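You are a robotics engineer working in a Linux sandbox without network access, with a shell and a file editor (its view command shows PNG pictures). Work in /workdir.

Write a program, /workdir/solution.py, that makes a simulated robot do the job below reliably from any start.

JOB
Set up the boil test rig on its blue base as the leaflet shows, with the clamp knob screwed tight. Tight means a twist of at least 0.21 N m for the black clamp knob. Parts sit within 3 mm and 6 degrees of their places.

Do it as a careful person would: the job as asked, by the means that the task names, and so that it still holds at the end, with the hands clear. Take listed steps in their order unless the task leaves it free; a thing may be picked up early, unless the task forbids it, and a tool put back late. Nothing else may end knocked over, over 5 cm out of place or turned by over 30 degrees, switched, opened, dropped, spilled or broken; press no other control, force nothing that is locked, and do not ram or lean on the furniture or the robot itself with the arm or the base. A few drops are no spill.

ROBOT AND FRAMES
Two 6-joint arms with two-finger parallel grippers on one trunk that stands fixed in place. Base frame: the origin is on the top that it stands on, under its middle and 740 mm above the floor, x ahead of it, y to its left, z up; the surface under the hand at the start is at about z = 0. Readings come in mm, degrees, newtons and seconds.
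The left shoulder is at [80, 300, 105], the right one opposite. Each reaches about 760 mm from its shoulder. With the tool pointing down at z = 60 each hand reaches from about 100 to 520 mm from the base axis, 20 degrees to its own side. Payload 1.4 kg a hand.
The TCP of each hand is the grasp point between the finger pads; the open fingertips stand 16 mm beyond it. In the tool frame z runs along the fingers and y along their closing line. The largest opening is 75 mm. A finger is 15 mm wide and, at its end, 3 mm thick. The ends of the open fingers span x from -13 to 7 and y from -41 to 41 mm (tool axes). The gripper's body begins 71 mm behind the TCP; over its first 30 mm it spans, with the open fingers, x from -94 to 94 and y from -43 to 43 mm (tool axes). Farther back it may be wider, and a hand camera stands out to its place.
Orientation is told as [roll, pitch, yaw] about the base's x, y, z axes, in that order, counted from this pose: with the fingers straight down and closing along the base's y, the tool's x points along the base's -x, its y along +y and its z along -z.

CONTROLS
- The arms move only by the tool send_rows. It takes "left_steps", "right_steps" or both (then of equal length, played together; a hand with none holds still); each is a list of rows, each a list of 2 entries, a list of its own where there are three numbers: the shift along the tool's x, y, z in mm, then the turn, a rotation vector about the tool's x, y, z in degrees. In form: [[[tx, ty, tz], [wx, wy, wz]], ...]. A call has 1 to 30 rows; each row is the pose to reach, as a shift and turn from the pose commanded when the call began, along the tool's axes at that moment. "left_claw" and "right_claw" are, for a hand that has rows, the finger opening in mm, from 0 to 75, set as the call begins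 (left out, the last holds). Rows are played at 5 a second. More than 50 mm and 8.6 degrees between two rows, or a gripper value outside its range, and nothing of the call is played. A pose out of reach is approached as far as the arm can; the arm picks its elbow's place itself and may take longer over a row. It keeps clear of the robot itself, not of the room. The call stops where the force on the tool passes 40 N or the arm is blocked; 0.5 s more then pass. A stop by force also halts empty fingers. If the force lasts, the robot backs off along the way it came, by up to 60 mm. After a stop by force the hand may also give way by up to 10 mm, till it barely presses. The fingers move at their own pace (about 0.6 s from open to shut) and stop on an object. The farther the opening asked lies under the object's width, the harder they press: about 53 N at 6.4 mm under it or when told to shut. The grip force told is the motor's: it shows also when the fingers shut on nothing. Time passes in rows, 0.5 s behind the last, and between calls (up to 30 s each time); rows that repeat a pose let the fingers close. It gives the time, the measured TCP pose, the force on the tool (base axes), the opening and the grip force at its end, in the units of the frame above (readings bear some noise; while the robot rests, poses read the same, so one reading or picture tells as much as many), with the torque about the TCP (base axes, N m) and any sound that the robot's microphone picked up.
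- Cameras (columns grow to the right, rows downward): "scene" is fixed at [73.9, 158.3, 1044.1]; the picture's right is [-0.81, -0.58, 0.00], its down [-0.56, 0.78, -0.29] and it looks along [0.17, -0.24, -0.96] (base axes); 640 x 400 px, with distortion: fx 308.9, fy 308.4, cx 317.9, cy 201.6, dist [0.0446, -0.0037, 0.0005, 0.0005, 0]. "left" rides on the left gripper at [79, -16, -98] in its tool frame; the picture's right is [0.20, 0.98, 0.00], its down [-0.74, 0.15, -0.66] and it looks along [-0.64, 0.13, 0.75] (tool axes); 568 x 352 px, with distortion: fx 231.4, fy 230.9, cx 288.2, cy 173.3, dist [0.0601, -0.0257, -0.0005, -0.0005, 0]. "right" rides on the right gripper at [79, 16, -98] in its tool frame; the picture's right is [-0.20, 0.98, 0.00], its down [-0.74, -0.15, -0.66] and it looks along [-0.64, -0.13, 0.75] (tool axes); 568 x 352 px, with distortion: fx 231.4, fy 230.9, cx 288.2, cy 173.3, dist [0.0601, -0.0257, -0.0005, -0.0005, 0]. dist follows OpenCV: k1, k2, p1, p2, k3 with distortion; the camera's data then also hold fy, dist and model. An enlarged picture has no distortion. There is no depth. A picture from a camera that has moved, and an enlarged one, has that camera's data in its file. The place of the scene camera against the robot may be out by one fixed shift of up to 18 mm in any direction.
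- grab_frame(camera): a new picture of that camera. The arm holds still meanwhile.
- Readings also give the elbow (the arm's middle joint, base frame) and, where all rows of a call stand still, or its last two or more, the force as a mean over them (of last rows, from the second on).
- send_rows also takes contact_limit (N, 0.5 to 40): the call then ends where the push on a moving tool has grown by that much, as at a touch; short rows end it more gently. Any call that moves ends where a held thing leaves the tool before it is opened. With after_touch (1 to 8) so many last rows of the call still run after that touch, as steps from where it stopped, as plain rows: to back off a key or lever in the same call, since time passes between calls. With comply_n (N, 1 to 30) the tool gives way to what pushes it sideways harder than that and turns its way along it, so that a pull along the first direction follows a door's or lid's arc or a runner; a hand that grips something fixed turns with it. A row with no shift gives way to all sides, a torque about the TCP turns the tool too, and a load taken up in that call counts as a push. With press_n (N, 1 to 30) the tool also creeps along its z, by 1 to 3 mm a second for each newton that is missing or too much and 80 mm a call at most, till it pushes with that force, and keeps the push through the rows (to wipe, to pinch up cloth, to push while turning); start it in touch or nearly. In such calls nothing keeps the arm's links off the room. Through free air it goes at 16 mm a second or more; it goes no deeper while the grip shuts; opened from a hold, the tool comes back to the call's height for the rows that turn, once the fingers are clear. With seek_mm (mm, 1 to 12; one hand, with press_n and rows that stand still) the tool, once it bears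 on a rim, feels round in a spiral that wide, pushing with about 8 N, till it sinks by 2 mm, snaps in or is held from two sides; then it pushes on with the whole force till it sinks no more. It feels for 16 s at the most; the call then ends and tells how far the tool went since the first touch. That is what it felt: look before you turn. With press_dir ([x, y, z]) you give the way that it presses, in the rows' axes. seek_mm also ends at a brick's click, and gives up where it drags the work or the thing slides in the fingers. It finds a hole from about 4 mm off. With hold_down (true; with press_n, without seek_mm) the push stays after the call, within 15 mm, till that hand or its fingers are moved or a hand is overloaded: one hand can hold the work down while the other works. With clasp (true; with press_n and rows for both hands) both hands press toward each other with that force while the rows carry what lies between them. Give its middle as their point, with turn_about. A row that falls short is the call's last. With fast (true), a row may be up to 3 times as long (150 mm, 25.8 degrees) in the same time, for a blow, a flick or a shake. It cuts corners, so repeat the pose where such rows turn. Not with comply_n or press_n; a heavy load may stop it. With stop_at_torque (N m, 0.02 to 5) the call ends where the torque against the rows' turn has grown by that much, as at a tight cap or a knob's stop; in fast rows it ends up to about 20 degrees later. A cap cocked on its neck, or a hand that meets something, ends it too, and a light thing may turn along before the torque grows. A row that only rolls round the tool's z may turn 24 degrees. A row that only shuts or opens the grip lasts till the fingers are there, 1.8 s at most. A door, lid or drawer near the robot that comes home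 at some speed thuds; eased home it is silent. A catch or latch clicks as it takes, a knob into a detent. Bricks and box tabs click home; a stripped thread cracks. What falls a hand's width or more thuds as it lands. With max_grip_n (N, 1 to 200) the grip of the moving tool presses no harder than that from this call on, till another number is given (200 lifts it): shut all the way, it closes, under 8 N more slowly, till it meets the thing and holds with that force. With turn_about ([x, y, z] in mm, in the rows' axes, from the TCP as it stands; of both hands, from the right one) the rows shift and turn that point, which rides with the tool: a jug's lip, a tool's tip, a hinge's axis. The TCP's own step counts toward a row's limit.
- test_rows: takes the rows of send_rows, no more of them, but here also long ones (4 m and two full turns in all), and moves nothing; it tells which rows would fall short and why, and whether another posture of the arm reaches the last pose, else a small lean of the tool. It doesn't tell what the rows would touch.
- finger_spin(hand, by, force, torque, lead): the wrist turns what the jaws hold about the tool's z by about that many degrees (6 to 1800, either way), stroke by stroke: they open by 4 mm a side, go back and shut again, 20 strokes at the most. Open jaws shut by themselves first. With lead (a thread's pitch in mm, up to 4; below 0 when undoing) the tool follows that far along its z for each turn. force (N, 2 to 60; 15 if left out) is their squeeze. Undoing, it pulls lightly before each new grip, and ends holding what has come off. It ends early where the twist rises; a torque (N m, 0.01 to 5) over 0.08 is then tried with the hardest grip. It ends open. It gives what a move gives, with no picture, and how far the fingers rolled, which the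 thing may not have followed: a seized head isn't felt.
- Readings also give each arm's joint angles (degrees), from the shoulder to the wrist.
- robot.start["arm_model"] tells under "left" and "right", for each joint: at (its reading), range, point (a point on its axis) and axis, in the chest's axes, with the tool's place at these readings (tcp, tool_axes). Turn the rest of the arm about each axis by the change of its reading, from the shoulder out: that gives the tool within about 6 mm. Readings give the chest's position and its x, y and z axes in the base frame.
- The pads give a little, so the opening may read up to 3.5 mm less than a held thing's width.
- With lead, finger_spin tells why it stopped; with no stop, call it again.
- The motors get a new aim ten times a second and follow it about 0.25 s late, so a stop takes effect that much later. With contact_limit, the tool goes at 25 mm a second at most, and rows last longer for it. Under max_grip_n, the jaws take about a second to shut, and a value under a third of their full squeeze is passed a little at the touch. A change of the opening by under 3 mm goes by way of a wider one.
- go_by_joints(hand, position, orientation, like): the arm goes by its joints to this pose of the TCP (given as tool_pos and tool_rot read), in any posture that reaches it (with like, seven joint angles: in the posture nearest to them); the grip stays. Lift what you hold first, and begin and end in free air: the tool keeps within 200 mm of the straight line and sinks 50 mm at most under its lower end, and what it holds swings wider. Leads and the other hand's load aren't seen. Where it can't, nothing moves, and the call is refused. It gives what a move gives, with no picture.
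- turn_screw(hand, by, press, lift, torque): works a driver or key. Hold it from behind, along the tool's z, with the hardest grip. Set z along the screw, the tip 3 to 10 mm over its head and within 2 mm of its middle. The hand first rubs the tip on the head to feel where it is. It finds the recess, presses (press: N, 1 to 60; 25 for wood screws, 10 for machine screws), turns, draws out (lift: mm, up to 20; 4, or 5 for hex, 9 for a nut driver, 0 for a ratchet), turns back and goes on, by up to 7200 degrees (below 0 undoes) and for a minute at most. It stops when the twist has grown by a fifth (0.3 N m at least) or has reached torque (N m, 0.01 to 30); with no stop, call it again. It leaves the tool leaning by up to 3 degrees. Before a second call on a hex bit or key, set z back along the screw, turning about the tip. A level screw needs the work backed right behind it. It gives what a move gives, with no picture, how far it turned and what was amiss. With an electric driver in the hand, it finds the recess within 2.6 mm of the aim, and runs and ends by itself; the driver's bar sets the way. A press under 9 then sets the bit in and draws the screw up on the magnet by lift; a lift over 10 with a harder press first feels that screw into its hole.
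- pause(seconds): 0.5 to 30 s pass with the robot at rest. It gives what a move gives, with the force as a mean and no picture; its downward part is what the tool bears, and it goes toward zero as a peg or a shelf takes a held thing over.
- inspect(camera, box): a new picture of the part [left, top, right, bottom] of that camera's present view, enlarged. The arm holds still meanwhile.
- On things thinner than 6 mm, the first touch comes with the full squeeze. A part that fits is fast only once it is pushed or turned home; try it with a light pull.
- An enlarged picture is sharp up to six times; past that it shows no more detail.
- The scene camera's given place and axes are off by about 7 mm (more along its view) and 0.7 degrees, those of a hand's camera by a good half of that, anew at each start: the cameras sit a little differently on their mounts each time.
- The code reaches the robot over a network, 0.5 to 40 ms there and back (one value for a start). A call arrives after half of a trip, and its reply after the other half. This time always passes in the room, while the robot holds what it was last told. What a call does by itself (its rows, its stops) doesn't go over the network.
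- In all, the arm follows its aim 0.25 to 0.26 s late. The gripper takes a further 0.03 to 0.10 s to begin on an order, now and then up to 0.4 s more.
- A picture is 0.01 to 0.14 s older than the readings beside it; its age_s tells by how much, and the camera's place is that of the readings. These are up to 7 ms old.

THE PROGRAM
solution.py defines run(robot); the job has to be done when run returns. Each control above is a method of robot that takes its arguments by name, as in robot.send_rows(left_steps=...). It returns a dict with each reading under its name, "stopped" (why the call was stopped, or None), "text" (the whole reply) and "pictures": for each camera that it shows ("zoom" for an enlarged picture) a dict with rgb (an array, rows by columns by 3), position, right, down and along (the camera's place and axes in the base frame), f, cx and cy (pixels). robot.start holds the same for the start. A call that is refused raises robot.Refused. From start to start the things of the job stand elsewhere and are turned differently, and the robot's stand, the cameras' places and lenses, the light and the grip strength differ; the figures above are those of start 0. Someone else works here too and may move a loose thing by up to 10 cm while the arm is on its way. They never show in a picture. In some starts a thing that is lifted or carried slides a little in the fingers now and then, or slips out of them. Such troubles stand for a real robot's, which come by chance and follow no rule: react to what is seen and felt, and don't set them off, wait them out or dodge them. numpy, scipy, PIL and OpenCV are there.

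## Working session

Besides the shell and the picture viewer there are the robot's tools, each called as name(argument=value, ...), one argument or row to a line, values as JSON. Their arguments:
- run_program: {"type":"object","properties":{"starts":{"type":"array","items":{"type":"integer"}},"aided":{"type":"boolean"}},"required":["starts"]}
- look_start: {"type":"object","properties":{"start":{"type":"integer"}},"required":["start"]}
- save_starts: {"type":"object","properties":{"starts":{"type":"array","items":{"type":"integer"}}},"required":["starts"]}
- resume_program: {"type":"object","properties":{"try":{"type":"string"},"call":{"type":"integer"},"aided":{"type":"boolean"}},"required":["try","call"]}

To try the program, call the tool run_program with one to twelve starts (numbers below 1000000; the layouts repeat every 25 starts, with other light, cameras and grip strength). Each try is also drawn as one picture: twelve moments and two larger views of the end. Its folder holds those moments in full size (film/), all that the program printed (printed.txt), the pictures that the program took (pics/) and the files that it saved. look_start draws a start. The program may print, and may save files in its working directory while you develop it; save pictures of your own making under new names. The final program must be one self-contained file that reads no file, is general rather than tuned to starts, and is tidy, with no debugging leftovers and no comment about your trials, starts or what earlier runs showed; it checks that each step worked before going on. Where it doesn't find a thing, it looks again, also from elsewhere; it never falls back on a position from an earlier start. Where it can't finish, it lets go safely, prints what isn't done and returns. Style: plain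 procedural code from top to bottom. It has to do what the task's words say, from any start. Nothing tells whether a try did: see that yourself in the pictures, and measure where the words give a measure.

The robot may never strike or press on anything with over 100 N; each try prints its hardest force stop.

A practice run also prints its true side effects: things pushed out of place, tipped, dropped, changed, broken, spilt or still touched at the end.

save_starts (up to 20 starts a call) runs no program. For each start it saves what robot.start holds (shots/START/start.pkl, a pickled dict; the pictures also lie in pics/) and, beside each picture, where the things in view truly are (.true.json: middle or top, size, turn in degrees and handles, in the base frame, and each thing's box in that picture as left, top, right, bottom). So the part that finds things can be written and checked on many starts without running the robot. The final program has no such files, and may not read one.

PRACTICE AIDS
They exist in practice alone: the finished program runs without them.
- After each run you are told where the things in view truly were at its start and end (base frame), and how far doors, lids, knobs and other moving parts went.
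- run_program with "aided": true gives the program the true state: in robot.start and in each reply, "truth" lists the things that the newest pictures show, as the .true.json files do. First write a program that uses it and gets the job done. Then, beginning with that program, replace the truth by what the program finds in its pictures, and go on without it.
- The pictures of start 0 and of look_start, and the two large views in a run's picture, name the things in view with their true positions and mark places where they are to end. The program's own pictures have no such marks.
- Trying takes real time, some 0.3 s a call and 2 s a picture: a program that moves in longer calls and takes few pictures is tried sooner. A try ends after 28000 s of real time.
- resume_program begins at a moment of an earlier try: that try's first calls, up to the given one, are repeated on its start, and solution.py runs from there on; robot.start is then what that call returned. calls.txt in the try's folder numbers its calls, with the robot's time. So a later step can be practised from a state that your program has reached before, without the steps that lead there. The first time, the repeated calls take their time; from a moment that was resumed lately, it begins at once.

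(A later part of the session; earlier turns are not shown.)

```bash
cd /workdir && cat src/a_kin.py src/b_mesh.py src/c_fit.py
```

```text
import math

import cv2
import numpy as np
from scipy.sparse.csgraph import dijkstra
from scipy.spatial.transform import Rotation


class Record:
    """A few named values."""

    def __init__(self, **values):
        self.__dict__.update(values)


class Trouble(Exception):
    """A step that could not be done as planned."""


# ---------------------------------------------------------------- poses
# A pose is a 4 x 4 matrix in millimetres, or an array of them; angles are in degrees.

X, Y, Z = np.eye(3)
HANDS = ("left", "right")


def unit(v):
    v = np.asarray(v, float)
    return v / np.maximum(np.linalg.norm(v, axis=-1, keepdims=True), 1e-12)


def norm(v):
    return float(np.linalg.norm(v))


def turn(rotvec):
    return cv2.Rodrigues(np.radians(np.asarray(rotvec, float)))[0]


def spin(axis, angles):
    """Turns about one unit axis by an array of angles."""
    x, y, z = axis
    K, a = np.array([[0, -z, y], [z, 0, -x], [-y, x, 0]]), np.radians(angles)[..., None, None]
    return np.eye(3) + np.sin(a) * K + (1 - np.cos(a)) * (K @ K)


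def rotvec_of(R):
    return Rotation.from_matrix(R).as_rotvec(degrees=True)


def pose(p=(0, 0, 0), R=np.eye(3)):
    T = np.zeros((np.shape(p)[:-1] or np.shape(R)[:-2]) + (4, 4))
    T[..., :3, :3], T[..., :3, 3], T[..., 3, 3] = R, p, 1
    return T


def inverse(T):
    back = np.swapaxes(T[..., :3, :3], -1, -2)
    return pose(-(back @ T[..., :3, 3:])[..., 0], back)


def apply(T, points):
    shift = T[..., None, :3, 3] if T.ndim > 2 and np.ndim(points) > 1 else T[..., :3, 3]
    return np.asarray(points, float) @ np.swapaxes(T[..., :3, :3], -1, -2) + shift


def shifted(T, shift):
    return pose(T[..., :3, 3] + shift, T[..., :3, :3])


def turned(T, rotvec, about):
    R = turn(rotvec)
    return pose(about - R @ about, R) @ T


def angle_between(a, b):
    return math.degrees(math.acos(np.clip(unit(a) @ unit(b), -1, 1)))


def wrap(angle, period=360.0):
    return (angle + period / 2) % period - period / 2


def heading(angle):
    return np.array([math.cos(math.radians(angle)), math.sin(math.radians(angle)), 0.0])


def bearing(v):
    return math.degrees(math.atan2(v[1], v[0]))


def between(A, B, s):
    return pose(A[:3, 3] + s * (B[:3, 3] - A[:3, 3]), turn(s * rotvec_of(B[:3, :3] @ A[:3, :3].T)) @ A[:3, :3])


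def gap(A, B):
    return norm(A[:3, 3] - B[:3, 3]), norm(rotvec_of(A[:3, :3] @ B[:3, :3].T))


TOOL_DOWN = np.diag([-1.0, 1.0, -1.0])


def tool_axes(yaw, lean):
    """Fingers closing level, leaning from straight down toward the heading yaw."""
    return turn(Z * yaw) @ turn(-Y * lean) @ TOOL_DOWN


# ---------------------------------------------------------------- arm kinematics
# Joint values here: swing, shoulder, elbow, wrist pitch, wrist yaw, roll, the same way round for both arms.

FOOT = {"left": pose([60, 300, 0]), "right": pose([60, -300, 0])}
SHOULDER = np.array([20.0, 0.0, 105.0])
UPPER_ARM = np.array([0.0, 0.0, 264.0])
FOREARM = np.array([245.0, 0.0, 60.0])
WRIST = np.array([74.0, 0.0, 0.0])
FLANGE_TO_TOOL = pose([166.3, 0.0, -44.0], np.array([[0.0, 0, 1], [0, 1, 0], [-1, 0, 0]]))
JOINT_AXES = np.array([Z, Y, Y, Y, -Z, X])
JOINT_STEPS = np.array([0 * X, SHOULDER, UPPER_ARM, FOREARM, WRIST, 0 * X])
LOWEST = np.array([-148.0, -88, -60, -88, -82, -118])
HIGHEST = np.array([148.0, 118, 85, 88, 82, 118])
LINK_MASSES = ((1.47, (0, 0, 132)), (0.98, (122, 0, 54)), (0.47, (55, 0, 30)), (0.4, (30, 0, 0)), (0.6, (85, 0, 0)))
LEAST_WRIST_REACH = 60.0


def chain(foot, q):
    """The frames of the six links and of the tool, for one set of joint values or an array of them."""
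    frames = [foot]
    for step, axis, angle in zip(JOINT_STEPS, JOINT_AXES, np.moveaxis(q, -1, 0)):
        frames.append(frames[-1] @ pose(step, spin(axis, angle)))
    return frames[1:] + [frames[-1] @ FLANGE_TO_TOOL]


def wrist_reach(q):
    """How far the wrist stands out from the swing axis; near it, a tool pose no longer tells the swing."""
    a, b, c = np.moveaxis(np.radians(np.cumsum(q[..., 1:4], -1)), -1, 0)
    return SHOULDER[0] + UPPER_ARM[2] * np.sin(a) + FOREARM[0] * np.cos(b) + FOREARM[2] * np.sin(b) + WRIST[0] * np.cos(c)


def joint_room(q):
    """About how many degrees a posture keeps from the joints' limits and from the swing axis."""
    return np.minimum(np.minimum(q - LOWEST, HIGHEST - q).min(-1), (wrist_reach(q) - LEAST_WRIST_REACH) / 3)


def joint_screws(frames):
    """For each joint a column: how one degree of it shifts and turns the hand's space at the foot."""
    links = np.stack(frames[:6], -3)
    axes = (links[..., :3, :3] @ JOINT_AXES[..., None])[..., 0]
    return np.swapaxes(np.concatenate([np.radians(np.cross(links[..., :3, 3], axes)), axes], -1), -1, -2)


def weight_torques(frames, screws):
    """The torques of the arm's own weight on its joints, in N m."""
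    torques, mass, moment = np.zeros(screws.shape[:-1]), 0.0, 0.0
    for joint in range(5, 0, -1):
        kg, centre = LINK_MASSES[joint - 1]
        mass, moment = mass + kg, moment + kg * apply(frames[joint], centre)
        rise = mass * np.degrees(screws[..., 2, joint]) + np.cross(screws[..., 3:, joint], moment)[..., 2]
        torques[..., joint] = -0.00981 * rise
    return torques


def solve_joints(foot, T):
    """The joint values for tool poses; a pose out of reach gets an elbow beyond its limit."""
    T = inverse(foot) @ T
    x, z = T[..., :3, 0], T[..., :3, 2]
    w = T[..., :3, 3] - 166.3 * z - 44.0 * x
    swing = np.arctan2(w[..., 1], w[..., 0])
    c, s = np.cos(swing), np.sin(swing)
    z_out, z_side = c * z[..., 0] + s * z[..., 1], c * z[..., 1] - s * z[..., 0]
    x_out = c * x[..., 0] + s * x[..., 1]
    y_out = c * T[..., 0, 1] + s * T[..., 1, 1]
    pitch = np.arctan2(-z[..., 2], z_out)
    yaw = -np.arcsin(np.clip(z_side, -1, 1))
    sp, cp = np.sin(pitch), np.cos(pitch)
    roll = np.arctan2(sp * y_out + cp * T[..., 2, 1], -(sp * x_out + cp * x[..., 2]))
    out = np.hypot(w[..., 0], w[..., 1]) - SHOULDER[0] - WRIST[0] * cp
    up = w[..., 2] - SHOULDER[2] + WRIST[0] * sp
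    a, b, d = norm(UPPER_ARM), norm(FOREARM), np.hypot(out, up)
    shoulder = np.arctan2(out, up) - np.arccos(np.clip((a * a + d * d - b * b) / (2 * a * d), -1, 1))
    elbow = np.arccos(np.clip((d * d - a * a - b * b) / (2 * a * b), -1, 1)) - math.atan2(FOREARM[0], FOREARM[2])
    return np.degrees(np.stack([swing, shoulder, elbow, pitch - shoulder - elbow, yaw, roll], -1))


def joint_reading(hand, reading):
    a, side = reading[hand + "_joint angles"], -1 if hand == "left" else 1
    return np.array([side * a[0], a[1], a[3] - 90, a[4], side * (a[5] - 90), side * a[6]])


def tool_reading(hand, reading):
    R = Rotation.from_euler("xyz", reading[hand + "_tool_rot"], degrees=True).as_matrix()
    return pose(reading[hand + "_tool_pos"], R @ TOOL_DOWN)


# ---------------------------------------------------------------- meshes

def loft(rings, closed=False):
    """A solid through a row of outlines with equally many points; capped, or closed on itself like a tyre."""
    rings = np.asarray(rings, float)
    m, n = rings.shape[:2]
    i, j = np.meshgrid(np.arange(m if closed else m - 1), np.arange(n), indexing="ij")
    a, b, c, d = (((i + di) % m * n + (j + dj) % n).ravel() for di, dj in ((0, 0), (0, 1), (1, 1), (1, 0)))
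    faces = [np.stack([a, b, c], 1), np.stack([a, c, d], 1)]
    if not closed:
        k = np.arange(1, n - 1)
        faces += [np.stack([0 * k, k + 1, k], 1), np.stack([0 * k, k, k + 1], 1) + (m - 1) * n]
    return rings.reshape(-1, 3), np.vstack(faces)


def lathe(profile, at=(0, 0), closed=False, sides=40):
    """Turn a profile of (radius, height) about an upright axis."""
    a = np.arange(sides) * 2 * math.pi / sides
    grow = 1 + (1 - math.cos(math.pi / sides)) * 2 / 3
    return loft([np.stack([at[0] + grow * r * np.cos(a), at[1] + grow * r * np.sin(a), z + 0 * a], 1)
                 for r, z in profile], closed)


def prism(profile, at=(0, 0), closed=False):
    """A solid of rectangular sections (half length in x, half length in y, height)."""
    return loft([[(at[0] + sx * hx, at[1] + sy * hy, z) for sx, sy in ((1, 1), (-1, 1), (-1, -1), (1, -1))]
                 for hx, hy, z in profile], closed)


def square(profile, at=(0, 0), closed=False):
    return prism([(h, h, z) for h, z in profile], at, closed)


def placed(T, solid):
    return apply(T, solid[0]), solid[1]


def mesh(*solids, sharp=0.85):
    """Join solids and list their edges with the two faces at each; sharp is the cosine under which a fold shows."""
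    starts = np.cumsum([0] + [len(v) for v, _ in solids])
    V = np.vstack([v for v, _ in solids])
    F = np.vstack([f + s for (_, f), s in zip(solids, starts)])
    N = unit(np.cross(V[F[:, 1]] - V[F[:, 0]], V[F[:, 2]] - V[F[:, 0]]))
    ends = np.sort(np.stack([F, np.roll(F, -1, 1)], 2).reshape(-1, 2), 1)
    order = np.lexsort(ends.T)
    ends, sides = ends[order][::2], (order // 3).reshape(-1, 2)
    bend = (N[sides[:, 0]] * N[sides[:, 1]]).sum(1)
    real = bend < 0.99999
    middle = (V.min(0) + V.max(0)) / 2
    return {"V": V, "F": F, "N": N, "D": (N * V[F[:, 0]]).sum(1), "ends": ends[real], "sides": sides[real],
            "fold": bend[real] < sharp, "middle": middle, "radius": np.linalg.norm(V - middle, axis=1).max()}


def hidden(shape, eye, points, margin=0.5):
    """Which points does the shape hide from the eye? All in the shape's own frame."""
    rays = points - eye
    to_middle = shape["middle"] - eye
    along = np.clip(rays @ to_middle / (rays * rays).sum(1), 0, 1)
    near = np.flatnonzero(np.linalg.norm(along[:, None] * rays - to_middle, axis=1) < shape["radius"])
    result = np.zeros(len(points), bool)
    height = shape["N"] @ eye - shape["D"]
    front = height > 0
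    if len(near) and front.any():
        a, b, c = (shape["V"][shape["F"][front]] - eye).transpose(1, 0, 2)
        rays = rays[near].astype(np.float32)
        walls = [rays @ np.cross(u, v).astype(np.float32).T for u, v in ((b, a), (c, b), (a, c))]
        i, j = np.nonzero((walls[0] >= 0) & (walls[1] >= 0) & (walls[2] >= 0))
        slope = (rays[i] * shape["N"][front][j]).sum(1)
        reach = -height[front][j] / np.minimum(slope, -1e-9)
        result[near[i[(1 - reach) * np.linalg.norm(rays[i], axis=1) > margin]]] = True
    return result


def edge_points(shape, eye, count, wanted=None):
    """About count points along the edges that show from the eye, of those that wanted() picks.

    Gives their places, their directions, the length that each counts for, and what share of all was picked.
    """
    front = (shape["N"] @ eye > shape["D"])[shape["sides"]]
    outline = front[:, 0] != front[:, 1]
    use = np.flatnonzero(outline | (front[:, 0] & shape["fold"]))
    a, b = shape["V"][shape["ends"][use]].transpose(1, 0, 2)
    length = np.linalg.norm(np.cross(b - a, unit(a - eye)), axis=1) + 1e-9
    total, share = np.cumsum(length), 1.0
    for _ in range(2):
        spots = np.arange(0.5, count / max(share, 0.05)) * total[-1] / count * max(share, 0.05)
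        k = np.searchsorted(total[:-1], spots)
        points = b[k] - ((total[k] - spots) / length[k])[:, None] * (b - a)[k]
        keep = wanted(points) if wanted else np.ones(len(k), bool)
        share = keep.mean()
        if share > 0.6:
            break
    keep[keep] = ~hidden(shape, eye, points[keep])
    return points[keep], unit(b - a)[k[keep]], np.where(outline[use][k[keep]], 1.0, 0.7) * total[-1] / len(k), share


# ---------------------------------------------------------------- pictures and edge fitting
# A picture keeps its lens data and its tones on a log scale, so that edges count alike in light and shade.
# It may also tell which of its cells are clear of all that is known already; then only those count.

CELL = 4
LOG_TONE = np.log(np.arange(256) + 20.0).astype(np.float32)


def picture_of(shot):
    rgb = np.ascontiguousarray(shot["rgb"])
    return {"rgb": rgb, "tone": cv2.GaussianBlur(LOG_TONE[rgb], (0, 0), 0.7), "f": float(shot["f"]),
            "centre": np.array([shot["cx"], shot["cy"]], float), "size": np.array(rgb.shape[1::-1])}


def project(pic, points):
    return pic["f"] * points[..., :2] / np.maximum(points[..., 2:], 1.0) + pic["centre"]


def in_frame(pic, points, border=3):
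    uv = project(pic, points)
    inside = (points[..., 2] > 15) & (uv >= border).all(-1) & (uv < pic["size"] - 1 - border).all(-1)
    if "clear" in pic:
        inside[inside] = pic["clear"][tuple(uv[inside].astype(int).T // CELL)]
    return inside


def sample(image, uv):
    return cv2.remap(image, uv.astype(np.float32), None, cv2.INTER_LINEAR, borderMode=cv2.BORDER_REPLICATE)


def visible_edges(pic, shape, T, count, blockers=()):
    """The shape's edge points that the picture shows; T and the blockers' poses are in the camera's frame."""
    points, ways, worth, share = edge_points(shape, inverse(T)[:3, 3], count, lambda points: in_frame(pic, apply(T, points)))
    keep = np.ones(len(points), bool)
    for other, To in blockers:
        back = inverse(To)
        keep[keep] = ~hidden(other, back[:3, 3], apply(back @ T, points[keep]))
    return points[keep], ways[keep], worth[keep], share * keep.sum() / max(len(keep), 1)


def edge_normals(pic, T, points, ways):
    seen = apply(T, points)
    uv = project(pic, seen)
    along = unit(project(pic, seen + 0.1 * ways @ T[:3, :3].T) - uv)
    return uv, np.stack([-along[:, 1], along[:, 0]], 1), along


def edge_strength(pic, uv, across, along, offsets):
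    """How sharply the tone changes across each edge at each offset, less what changes along it."""
    spots = uv[:, None] + offsets[None, :, None] * across[:, None]

    def tone(a, b):
        return sample(pic["tone"], spots + (a * across + b * along)[:, None])

    corners = tone(1, 1.5), tone(1, -1.5), tone(-1, 1.5), tone(-1, -1.5)
    step = np.linalg.norm(corners[0] + corners[1] - corners[2] - corners[3] + tone(1, 0) - tone(-1, 0), axis=2) / 3
    drift = np.linalg.norm(corners[0] - corners[1] + corners[2] - corners[3], axis=2) / 3
    return np.maximum(step - drift, 0)


def edge_candidates(pic, uv, across, along, reach):
    """For each point, the offsets of the edges found across it and how much each counts (0 to 1)."""
    offsets = np.arange(-reach - 1, reach + 2.0)
    g = edge_strength(pic, uv, across, along, offsets)
    before, here, after = g[:, :-2], g[:, 1:-1], g[:, 2:]
    peak = (here > before) & (here >= after)
    exact = offsets[1:-1] + np.clip(0.5 * (after - before) / np.maximum(2 * here - before - after, 1e-6), -0.5, 0.5)
    weight = np.where(peak, here ** 2 / (here ** 2 + 0.06 ** 2), 0) * (0.5 + 0.5 * here / (here.max(1, keepdims=True) + 1e-6))
    best = np.argsort(-weight, 1)[:, :5]
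    return np.take_along_axis(exact, best, 1), np.take_along_axis(weight, best, 1)


def match(found, weight, offset, spread):
    """Each point's distance to the edge that best explains it, and the trust in that."""
    likely = weight * np.exp(-0.5 * ((found - offset[:, None]) / spread) ** 2)
    total = likely.sum(1)
    return (likely * found).sum(1) / np.maximum(total, 1e-9) - offset, total / (total + 0.15)


def motion_rows(pic, T, points, across, middle):
    """Pixels that each point moves across its edge per mm and degree of the shape's own motion."""
    seen = apply(T, points)
    flat = seen[:, :2] / seen[:, 2:]
    pull = np.column_stack([across, -(across * flat).sum(1)]) * (pic["f"] / seen[:, 2:]) @ T[:3, :3]
    return np.hstack([pull, np.radians(np.cross(points - middle, pull))])


def nudge(step, middle):
    R = turn(step[3:])
    return pose(middle + step[:3] - R @ middle, R)


def nudge_of(T, middle):
    return np.concatenate([apply(T, middle) - middle, rotvec_of(T[:3, :3])])


def fit_pose(shape, T, sights, prior, reach=(10, 5, 2.5), count=320, start=np.zeros(6)):
    """Move a shape from T, nudged by start, till its edges lie on those in the pictures.

    sights holds (picture, camera pose, blockers); prior is the information (6 x 6) that holds the shape to T, on
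    its own axes. Gives the pose, the share of its edges that is in view, the share of these that was found, the
    evidence (the length found beyond chance) and the information that the pictures add.
    """
    middle = shape["middle"]
    fit = Record(pose=T @ nudge(start, middle), in_view=0.0, share=0.0, evidence=0.0, told=np.zeros((6, 6)))
    for pixels in reach:
        data, fit.in_view = [], 0.0
        for pic, C, blockers in sights:
            back = inverse(C)
            points, ways, worth, in_view = visible_edges(pic, shape, back @ fit.pose, count, [(m, back @ To) for m, To in blockers])
            fit.in_view = max(fit.in_view, in_view)
            if len(points) > 5:
                uv, across, along = edge_normals(pic, back @ fit.pose, points, ways)
                data.append((motion_rows(pic, back @ fit.pose, points, across, middle), worth,
                             *edge_candidates(pic, uv, across, along, math.ceil(max(1.5 * pixels, 4)))))
        if not data:
            break
        J, worth, found, weight = (np.concatenate(column) for column in zip(*data))
        gone, step = nudge_of(inverse(T) @ fit.pose, middle), np.zeros(6)
        for spread in pixels * np.array([0.8, 0.8, 0.65, 0.5, 0.4, 0.4]):
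            miss, trust = match(found, weight, J @ step, spread)
            w = trust * worth / (worth.max() * POINTS_PER_CLUE * max(spread, 1.0) ** 2)
            fit.told = J.T @ (J * w[:, None])
            step += np.linalg.solve(fit.told + prior, J.T @ (w * miss) - prior @ (gone + step))
        met = (weight * np.exp(-0.5 * ((found - (J @ step)[:, None]) / max(0.55 * reach[-1], 1.3)) ** 2)).max(1)
        fit.pose, fit.share, fit.evidence = fit.pose @ nudge(step, middle), met @ worth / worth.sum(), (met - CHANCE) @ worth
    return fit


CHANCE = 0.42
POINTS_PER_CLUE = 6.0


def held_by(mm, degrees):
    return np.diag(1.0 / np.concatenate([np.broadcast_to(mm, 3), np.broadcast_to(degrees, 3)]) ** 2)


def edge_maps(pic, shrink):
    """For eight directions, how much of an edge runs that way at each pixel of the shrunk picture."""
    tone = cv2.resize(pic["tone"], None, fx=1 / shrink, fy=1 / shrink, interpolation=cv2.INTER_AREA)
    gx, gy = (cv2.Sobel(tone, cv2.CV_32F, dx, 1 - dx, scale=0.25) for dx in (1, 0))
    xx, xy, yy = (gx * gx).sum(2), (gx * gy).sum(2), (gy * gy).sum(2)
    power = np.hypot(xx - yy, 2 * xy) * (pic["shown"][::shrink, ::shrink][:len(xx), :len(xx)] if "shown" in pic else 1)
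    way, strength = np.arctan2(2 * xy, xx - yy), power / (power + 0.08 ** 2)
    maps = [strength * np.maximum(np.cos(way - k * math.pi / 4), 0) ** 2 for k in range(8)]
    return np.array([cv2.GaussianBlur(here, (0, 0), 0.8) - 0.6 * cv2.blur(here, (13, 13)) for here in maps], np.float32)


def outline_of(kind, eye):
    """The kind's edge points as seen from about that direction."""
    cell = tuple(np.round(5 * unit(eye - kind.middle)))
    if cell not in kind.outlines:
        kind.outlines[cell] = edge_points(kind.shape, kind.middle + 350 * unit(cell), 130)[:3]
    return kind.outlines[cell]


def best_shifts(pic, kind, poses, pixels, shrink):
    """Slide the edges over the picture for each pose in the camera's frame; its best score and shift in pixels."""
    r = int(pixels / shrink)
    maps = np.pad(edge_maps(pic, shrink), [(0, 0)] + [(2 * r + 1, 2 * r + 1)] * 2)
    windows = np.lib.stride_tricks.sliding_window_view(maps, (2 * r + 1, 2 * r + 1), (1, 2))
    found = []
    for T in poses:
        points, ways, worth = outline_of(kind, -T[:3, 3] @ T[:3, :3])
        uv, across, _ = edge_normals(pic, T, points, ways)
        x, y = np.clip(np.round((uv + 0.5) / shrink + r + 0.5), 0, np.array(windows.shape[2:0:-1]) - 1).astype(int).T
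        directions = np.round(np.arctan2(across[:, 1], across[:, 0]) * 8 / math.pi).astype(int) % 8
        score = np.einsum("n,nyx->xy", worth.astype(np.float32), windows[directions, y, x]) - 0.15 * worth.sum()
        found.append((score.max(), shrink * (np.array(np.unravel_index(score.argmax(), score.shape), float) - r)))
    return found
```

```bash
cd /workdir && cat src/d_parts.py src/e_space.py
```

```text
# ---------------------------------------------------------------- the parts
# Each kind has a mesh to see it by, blocks to keep clear of, and grips as (point, heading, width, merit).

def block(centre, half, corner=0.0, R=np.eye(3)):
    return pose(centre, R), np.array(half, float), corner


def box(low, high):
    return block(np.add(low, high) / 2, np.subtract(high, low) / 2)


def drum(radius, bottom, top, at=(0, 0)):
    return block([*at, (bottom + top) / 2], [radius, radius, (top - bottom) / 2], radius)


def moved(T, blocks):
    return [(T @ P, half, corner) for P, half, corner in blocks]


def grips(width, heights, along=(0,), headings=(0,), merit=0.0):
    """The first height holds best; each one after it is a little worse."""
    return [(np.array([x, 0.0, z]), h, width, merit - 0.5 * i) for i, z in enumerate(heights) for x in along for h in headings]


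def skin_of(shape, spacing):
    """Points along a shape's sharp edges, about that far apart."""
    a, b = shape["V"][shape["ends"][shape["fold"]]].transpose(1, 0, 2)
    points = np.vstack([np.linspace(u, v, 2 + int(2 * norm(u - v) / spacing)) for u, v in zip(a, b)])
    return points[np.unique(np.floor(points / spacing), axis=0, return_index=True)[1]]


def kind(name, solids, blocks=(), holds=(), turns=1, flips=False, rests=(0,)):
    """turns: how often it maps on itself about its axis (24 when round); rests: the tilts that it can lie at."""
    shape = mesh(*solids)
    same = pose(R=spin(Z, np.arange(turns) * 360.0 / turns))
    periods = [360 / (1 + flips) if rest % 180 else 1 if turns == ROUND else 360 / turns for rest in rests]
    lies = [spin(Z, np.arange(0, period, 7.5)) @ turn(X * rest) for rest, period in zip(rests, periods)]
    return Record(name=name, solids=solids, shape=shape, blocks=list(blocks), grips=list(holds), rests=rests, lies=np.vstack(lies),
                  same=np.concatenate([same, same @ pose(R=turn(Y * 180))]) if flips else same,
                  middle=shape["middle"], radius=shape["radius"], skin=skin_of(shape, 7.0), outlines={}, holds={})


def sleeve(half):
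    return square([(9.3, -half), (11.5, -half), (11.5, half), (9.3, half), (7.6, half - 1.8), (7.6, 1.8 - half)], closed=True)


def slot(at, across):
    profile = [(47.2, 1.8, 14), (50.1, 4.85, 14), (50.1, 4.85, 28), (49, 2.7, 28), (47.2, 1.8, 26)]
    return prism([(b, a, z) if across else (a, b, z) for a, b, z in profile], at, closed=True)


ROUND = 24
STOVE, POST, BACK_SLOT, SIDE_SLOT = (-5, 22), (-5, -68), (55, 22), (-5, 88)

BASE_SOLIDS = [
    prism([(67 - back, 100 - back, z) for back, z in ((1.4, 4.3), (0.4, 4.7), (0, 5.7), (0, 12.5), (0.4, 13.5), (1.4, 13.9))]),
    lathe([(29.2, 14), (31.5, 14), (31.5, 17.5), (30.2, 17.5), (29.2, 16.5)], STOVE, closed=True),
    square([(7, 14), (7, 166.3), (4.5, 171.5)], POST), lathe([(3.7, 171.5), (3.7, 185), (2.7, 186)], POST, sides=16),
    slot(SIDE_SLOT, False), slot(BACK_SLOT, True)]
BASE = kind("blue base", BASE_SOLIDS,
            [box((-67, -100, 0), (67, 100, 14)), drum(32, 14, 18, STOVE), box((-12, -75, 14), (2, -61, 171)),
             drum(4, 171, 186, POST), box((-55, 83, 14), (45, 93, 28)), box((50, -28, 14), (60, 72, 28))])
BENCH = mesh(*BASE_SOLIDS, prism([(150, 380, -9), (150, 380, 0)], (30, 0)))
TILE = kind("heat tile", [lathe([(26.5, -7), (28, -5.5), (28, 6.5), (27.5, 7), (22.2, 7), (21.2, 6), (21.2, 0.5)])],
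            [drum(28, -7, 7)], grips(56, (3, 4.5, 6, 7.5)), ROUND, rests=(0, 180))
BURNER = kind("burner", [lathe([(19, -11), (20, -10), (20, 9.5), (18.5, 11), (13.5, 11), (12, 9.5), (12, -7)])],
              [drum(20, -11, 11)], grips(40, (3, 5, 7, 9)), ROUND, rests=(0, 90, 180))
WICK = kind("wick", [lathe([(10, -15), (11, -14), (11, 14), (10, 15)])],
            [drum(11, -15, 15)], grips(22, (8, 10.5, 12, 13.5)), ROUND, True, (0, 90))
SIMMER = kind("simmer ring", [lathe([(21.5, -6), (23, -6), (23, 5), (22, 6), (13.1, 6), (13.1, 2), (21.5, 2)], closed=True)],
              [drum(23, -6, 6)], grips(46, (1.5, 3, 4.5, 6)), ROUND, rests=(0, 180))
SPACER = kind("spacer", [sleeve(29.5)], [block((0, 0, 0), (11.5, 11.5, 29.5))], grips(23, (19, 23, 26)), 4, True, (0, 90))
POT_RING = kind("pot ring", [
    sleeve(10), prism([(23.5, 6, -10), (23.5, 6, 2)], (34.9, 0)),
    lathe([(21.5, -10), (33, -10), (33, 2), (30.5, 2), (29.5, 1), (29.5, -7.5), (21.5, -7.5)], (90, 0), closed=True)],
    [block((0, 0, 0), (11.5, 11.5, 10)), box((11, -6, -10), (58, 6, 2)), drum(33, -10, 2, (90, 0))],
    grips(23, (2, 5), headings=(0, 180)) + grips(12, (-2, 0.5), (22, 34), (0, 180), -0.5)
    + grips(66, (-1.5,), (90,), range(0, 360, 30), -3), rests=(0, 180))
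POT = kind("pot", [lathe([(26, -25), (28, -23), (28, 25), (26.5, 25), (26.5, -23)])],
           [drum(28, -25, 25)], grips(56, (14, 18)), ROUND, rests=(0, 90, 180))
LID = kind("lid", [lathe([(23.5, -8.5), (25, -3), (29, -3), (29, 0), (13, 0), (13, 8.5), (9, 8.5), (7.5, 7), (7.5, -8.5)], closed=True)],
           [drum(25, -8.5, -3), drum(29, -3, 0), drum(13, 0, 8.5)],
           grips(26, (6, 7.5, 9, 10.5)) + grips(58, (-1.5, 1), merit=-4), ROUND, rests=(0, 180))
BUNG = kind("bung", [lathe([(6.8, -8.5), (7.4, -0.4), (11, -0.4), (11, 8.5), (6.3, 8.5), (3.9, 4), (3.9, -8.5)], closed=True)],
            [drum(7.4, -8.5, -0.4), drum(11, -0.4, 8.5)], grips(22, (4, 6, 7.5, 9, 10.5)) + grips(22, (2, 0.5), merit=-1),
            ROUND, rests=(0, 90, 180))
PROBE_ARM = kind("probe arm", [
    sleeve(10), prism([(35.5, 6, -5), (35.5, 6, 5.5)], (46.9, 0)),
    lathe([(3, -4), (9, -4), (9, 8), (5.4, 8), (3, 4)], (90, 0), closed=True, sides=24)],
    [block((0, 0, 0), (11.5, 11.5, 10)), box((11, -6, -5), (82, 6, 6)), drum(9, -4, 8, (90, 0))],
    grips(23, (2, 5), headings=(0, 180)) + grips(12, (0, 2.5), (24, 40), (0, 180), -0.5)
    + grips(18, (2,), (90,), range(0, 360, 30), -3), rests=(0, 180))
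KNOB = kind("knob", [lathe([(4.3, 0), (4.3, -11), (9.6, -11), (9.6, -3), (15.7, -3), (15.7, 10), (14.9, 11)])],
            [drum(10, -11, -3), drum(16, -3, 11)], grips(32, (4, 6, 8)), ROUND, rests=(0, 90, 180))
THERMOMETER = kind("thermometer", [lathe([(0.5, -44), (1.6, -39), (1.6, 32), (21, 32), (21, 43.5)])],
                   [drum(2, -44, 32), drum(21, 32, 44)], grips(42, (38, 40)), ROUND, rests=(90, 76, 180))
SCREEN = kind("draft screen", [prism([(43, 1, -45), (46, 1, -42), (46, 1, 42), (43, 1, 45)])],
              [block((0, 0, 0), (46, 1, 45))], grips(2, (33, 38), (0, -20, 20, -36, 36)), 2, rests=(0,))
LEAFLET = kind("leaflet", [placed(pose(R=turn(Y * 27)), prism([(0.5, 210, 0), (0.5, 210, 297)]))],
               [block((69, 0, 132), (4, 212, 150), R=turn(Y * 27)), box((20, -212, 0), (193, 212, 30))])

LEAFLET_ROOM = block((260, 0, 132), (8, 600, 150), R=turn(Y * 27))

# The bench's fixed furniture, from the point on the board under the middle of the blue base.
BOARD = box((-120, -380, -9), (180, 380, 0))
FURNITURE = [box((102, 122, 0), (120, 228, 15)), box((102, 247, 0), (120, 353, 15)), drum(14, 0, 43, (120, -340)),
             box((405, -1500, 0), (900, 1500, 900)), box((-900, 605, 0), (900, 900, 900)), box((-900, -1500, 650), (900, 1500, 900))]

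HOLDERS = [pose((111, y, 45), turn(Z * 90)) for y in (175, 300)]


def step(part, onto, at, entry, yaw=0, drop=0):
    """A part, what takes it, and where; entry is how far it goes in, drop how far it may slide home by itself."""
    return Record(kind=part, onto=onto, seat=pose(at, turn(Z * yaw)), entry=entry, drop=drop)


LEAFLET_STEPS = [
    step(TILE, BASE, (*STOVE, 21), 4), step(BURNER, TILE, (0, 0, 11.5), 7), step(WICK, BURNER, (0, 0, 8), 18),
    step(SIMMER, BURNER, (0, 0, 9), 13), step(SPACER, BASE, (*POST, 43.5), 158, drop=40),
    step(POT_RING, BASE, (*POST, 83), 99, 90, 20), step(SPACER, BASE, (*POST, 122.5), 79), step(POT, POT_RING, (90, 0, 17.5), 10),
    step(LID, POT, (0, 0, 28), 6), step(BUNG, LID, (0, 0, 8.9), 8), step(PROBE_ARM, BASE, (*POST, 162), 20, 90),
    step(KNOB, BASE, (*POST, 191), 7), step(THERMOMETER, PROBE_ARM, (90, 0, -24), 76),
    step(SCREEN, BASE, (*BACK_SLOT, 59), 14, 90), step(SCREEN, BASE, (*SIDE_SLOT, 59), 14)]

PLACES = {BASE: np.eye(4)}
for each in LEAFLET_STEPS:
    each.place = PLACES[each.kind] = PLACES[each.onto] @ each.seat

# Colours against the grey table, on the log scale: brightness, red less green, green less blue.
COLOURS = {TILE: (0.34, 0.13, 0.24), BURNER: (-0.15, 0.29, 0.67), WICK: (0.5, 0.06, 0.12), SIMMER: (0.08, 0.47, 0.44),
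           SPACER: (-0.7, 0.05, 0.1), POT_RING: (-0.55, 0.78, 0.18), POT: (-0.1, 0.04, 0.05), LID: (0.0, 0.27, 0.35),
           BUNG: (-0.15, 0.65, 0.46), PROBE_ARM: (-0.38, -0.44, 0.41), KNOB: (-0.45, 0.03, 0.04), THERMOMETER: (-0.1, 0.08, 0.1)}
GROUND_COLOURS = np.array([(0, 0, 0), (0.18, 0.19, 0.27), (-0.19, -0.16, -0.17)])


# ---------------------------------------------------------------- the robot's body and the room around it
# The robot is a set of balls (x, y, z, radius); all that it must keep clear of is a list of blocks.

def beads(a, b, radius, count):
    return np.column_stack([np.linspace(a, b, count), np.full(count, float(radius))])


FINGER_SECTIONS = np.array([(16, -5, -0.45, 2.25), (-10.6, -29, 0.4, 7.1), (-27, -42, 1.2, 14), (-49, -85, 2.3, 23), (-64, -95, 2.5, 26)])
PINCH = np.array([1.0, 0.0, 10.0])
WIDEST = 75.0


def finger_beads(z):
    back, inner, outer = (np.interp(-z, -FINGER_SECTIONS[:, 0], column) for column in FINGER_SECTIONS.T[1:])
    r = (outer - inner) / 2
    return beads((7 - r, inner + r, z), (back + r, inner + r, z), r, 2 + int((7 - back - 2 * r) / max(1.7 * r, 4.5)))


FINGER_BALLS = np.vstack([finger_beads(z) for z in (14.6, 10, 5, -1, -8, -16, -25, -36, -48, -60)])
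PALM_BALLS = np.vstack([beads((x, -32, -72), (x, 32, -72), 21, 4) for x in (-78, -55, -32, -9)]
                       + [beads((x, -42, -60), (x, 42, -60), 7, 8) for x in (-91, 4)]
                       + [beads((-44, 0, -100), (-44, 0, -190), 33, 4)])
LINK_BALLS = {1: beads((0, 0, 150), (0, 0, 264), 50, 4), 2: beads((5, 0, 50), (215, 0, 60), 47, 6),
              3: np.array([(0, 0, 0, 46), (35, 0, 45, 38), (74, 0, 56, 42), (74, 0, 0, 38.0)])}
MAST = [drum(52, 0, 48, (-5, 0)), drum(40, 48, 130, (-10, 0)), block((-88, 0, 330), (28, 28, 250), 28, turn(-Y * 18.6)),
        box((-220, -90, 560), (-30, 90, 800))]
FOOT_BLOCKS = [box((-40, -102, 0), (38, 102, 7)), drum(46, 0, 150, (6, 0))]
FOOT_ZONE = np.vstack([balls for y in (-300, 300) for balls in (beads((68, y - 79, 38), (68, y + 79, 38), 35, 7), [(60, y, 107, 50)])])
SHOULDER_ZONE = np.array([(-9, 0, 2, 57), (-14, 0, 45, 52), (-10, 0, 90, 48), (0, 0, 135, 45.0)])
TABLE = box((-2000, -2000, -500), (2000, 2000, 0))


def gripper_mesh(opening):
    finger = loft([[(7, opening / 2 + outer, z), (back, opening / 2 + outer, z), (back, opening / 2 + inner, z),
                    (7, opening / 2 + inner, z)] for z, back, inner, outer in FINGER_SECTIONS[::-1]])
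    other = finger[0] * [1, -1, 1], finger[1][:, ::-1]
    return mesh(finger, other, prism([(52, 48, -88), (52, 48, -56)], (-43, 0)), lathe([(30, -200), (30, -88)], (-44, 0), sides=8))


def hand_balls(arm, opening):
    """The fingers, and the palm with its camera, in the tool's frame."""
    finger = FINGER_BALLS + [0, opening / 2, 0, 0]
    camera = arm.given_mount[:3, 3] - 13 * arm.given_mount[:3, 2]
    return [np.vstack([finger, finger * [1, -1, 1, 1]]),
            np.vstack([PALM_BALLS, beads((-14, 0, -120), camera - 8 * Z, 11, 8), [(*camera, 21)]])]


def link_balls(frames):
    return np.concatenate([apply(frames[k], balls[:, :3]) for k, balls in LINK_BALLS.items()], -2), \
        np.concatenate([balls[:, 3] for balls in LINK_BALLS.values()])


def own_clearance(arm, q):
    """How far the hand keeps from the zones round the feet and shoulders that the robot will not enter."""
    frames = chain(arm.foot, q)
    back, balls = inverse(frames[-1]), arm.hull
    zone = np.concatenate([apply(back, FOOT_ZONE[:, :3]), apply(back @ frames[1], SHOULDER_ZONE[:, :3])], -2).astype(np.float32)
    squares = (zone ** 2).sum(-1)[..., None] - 2 * zone @ balls[:, :3].T + (balls[:, :3] ** 2).sum(1)
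    return ((np.sqrt(np.abs(squares)) - balls[:, 3]).min(-1) - np.r_[FOOT_ZONE[:, 3], SHOULDER_ZONE[:, 3]]).min(-1)


def arm_blocks(arm, q, opening=WIDEST):
    """An arm in that posture, as something for the other arm to keep clear of."""
    frames = chain(arm.foot, q)
    half = opening / 2
    palm = [box((-95, -half - 28, -92), (10, half + 28, -30)), box((-45, -half - 15, -30), (8, half + 15, 17)),
            drum(32, -200, -88, (-44, 0)), box((-14, -32, -132), (104, 32, -92))]
    return moved(frames[-1], palm) + [drum(r, p[2] - r, p[2] + r, p[:2]) for p, r in zip(*link_balls(frames))]


def stacked(blocks):
    frames, halves, corners = (np.array(column, np.float32) for column in zip(*blocks))
    return frames[:, :3, 3], frames[:, :3, :3], halves, corners, (np.abs(frames[:, :3, :3]) @ halves[..., None])[..., 0]


def clearance(balls, radii, stack, enough):
    """How far each set of balls (sets x balls x 3) keeps from the stacked blocks, counted up to enough."""
    centres, axes, halves, corners, extents = stack
    balls, radii = balls.astype(np.float32), np.asarray(radii, np.float32)
    low, high = (balls - radii[..., None]).min(1) - enough, (balls + radii[..., None]).max(1) + enough
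    pairs = np.argwhere(((low[:, None] < centres + extents) & (high[:, None] > centres - extents)).all(2))
    least = np.full(len(balls), float(enough))
    for first in range(0, len(pairs), 1000):
        i, k = pairs[first:first + 1000].T
        out = np.abs((balls[i] - centres[k, None]) @ axes[k]) - halves[k, None]
        a, b, up = out[..., 0] + corners[k, None], out[..., 1] + corners[k, None], out[..., 2]
        flat = np.sqrt(np.maximum(a, 0) ** 2 + np.maximum(b, 0) ** 2) + np.minimum(np.maximum(a, b), 0) - corners[k, None]
        far = np.sqrt(np.maximum(flat, 0) ** 2 + np.maximum(up, 0) ** 2) + np.minimum(np.maximum(flat, up), 0)
        np.minimum.at(least, i, (far - radii).min(1))
    return least


def arm_clearance(arm, q, groups, stack, enough):
    """How far the arm and the groups of balls on its tool keep from the blocks, in each posture."""
    frames = chain(arm.foot, q)
    sets = [link_balls(frames)] + [(apply(frames[-1], group[:, :3]), group[:, 3]) for group in groups]
    return np.min([clearance(balls, radii, stack, enough) for balls, radii in sets], 0)


def supports(job):
    return [TABLE] + (moved(job.base.pose, [BOARD]) if job.base else [])


def obstacles(job, *without):
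    """All that stands on or around the bench, the arms aside."""
    blocks = MAST + [b for arm in job.arms.values() for b in moved(arm.foot, FOOT_BLOCKS)]
    if job.base:
        blocks += moved(job.base.pose, FURNITURE + ([] if job.leaflet else [LEAFLET_ROOM]))
    return blocks + [b for thing in job.things if not thing.held and thing not in without for b in moved(thing.pose, thing.kind.blocks)]


def other_arm(job, arm):
    return job.arms["left" if arm.hand == "right" else "right"]


# ---------------------------------------------------------------- paths

SWEEP = np.array([7.0, 7.0, 6.0, 4.5, 3.5, 2.5])
MARGIN = 14.0
OVER_LOOSE_PARTS = box((-2000, -2000, -500), (2000, 2000, 62))


def sweep(a, b):
    """About how many millimetres the hand sweeps between two postures."""
    return np.linalg.norm((a - b) * SWEEP, axis=-1)


def find_path(job, arm, start, goal, groups, stack):
    """Postures from start to goal with free straight ways between them, high over the bench; near the ends the margins may be less."""
    ends, stacks = np.array([start, goal]), (stack, stacked([OVER_LOOSE_PARTS]))
    at_ends = np.array([arm_clearance(arm, ends, groups, blocks, MARGIN) for blocks in stacks])
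    least_room = min(2, room_of(arm, ends).min() - 1)

    def free(q):
        need = np.minimum((at_ends[:, None] + 0.12 * sweep(q[:, None], ends)).min(2), MARGIN) - 1
        return ([arm_clearance(arm, q, groups, blocks, MARGIN) for blocks in stacks] >= need).all(0) & (room_of(arm, q) >= least_room)

    def passable(a, b):
        return free(np.linspace(a, b, 3 + int(sweep(a, b) / 14))[1:-1]).all()

    if passable(start, goal):
        return ends
    for count in (120, 300):
        mix, tuck = job.dice.uniform(-0.3, 1.3, (count, 1)).clip(0, 1), job.dice.uniform(0, 1, (count, 1)) ** 2
        nodes = start + mix * (goal - start)
        nodes += tuck * (arm.home - nodes) * [0, 1, 1, 0.5, 0.5, 0] + job.dice.normal(size=(count, 6)) * 50 / SWEEP
        nodes = np.clip(nodes, LOWEST + 8, HIGHEST - 8)
        nodes = np.vstack([ends, nodes[free(nodes)]])
        lengths, sound = sweep(nodes[:, None], nodes) + 30, set()
        lengths[0, 1] = lengths[1, 0] = np.inf
        for _ in range(count):
            before = dijkstra(lengths, indices=1, return_predecessors=True)[1]
            if before[0] < 0:
                break
            route = [0]
            while route[-1] != 1:
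                route.append(before[route[-1]])
            for a, b in zip(route, route[1:]):
                if (a, b) not in sound and not passable(nodes[a], nodes[b]):
                    lengths[a, b] = lengths[b, a] = np.inf
                    break
                sound.add((a, b))
            else:
                return nodes[route]
    raise Trouble(f"no free way for the {arm.hand} arm")
```

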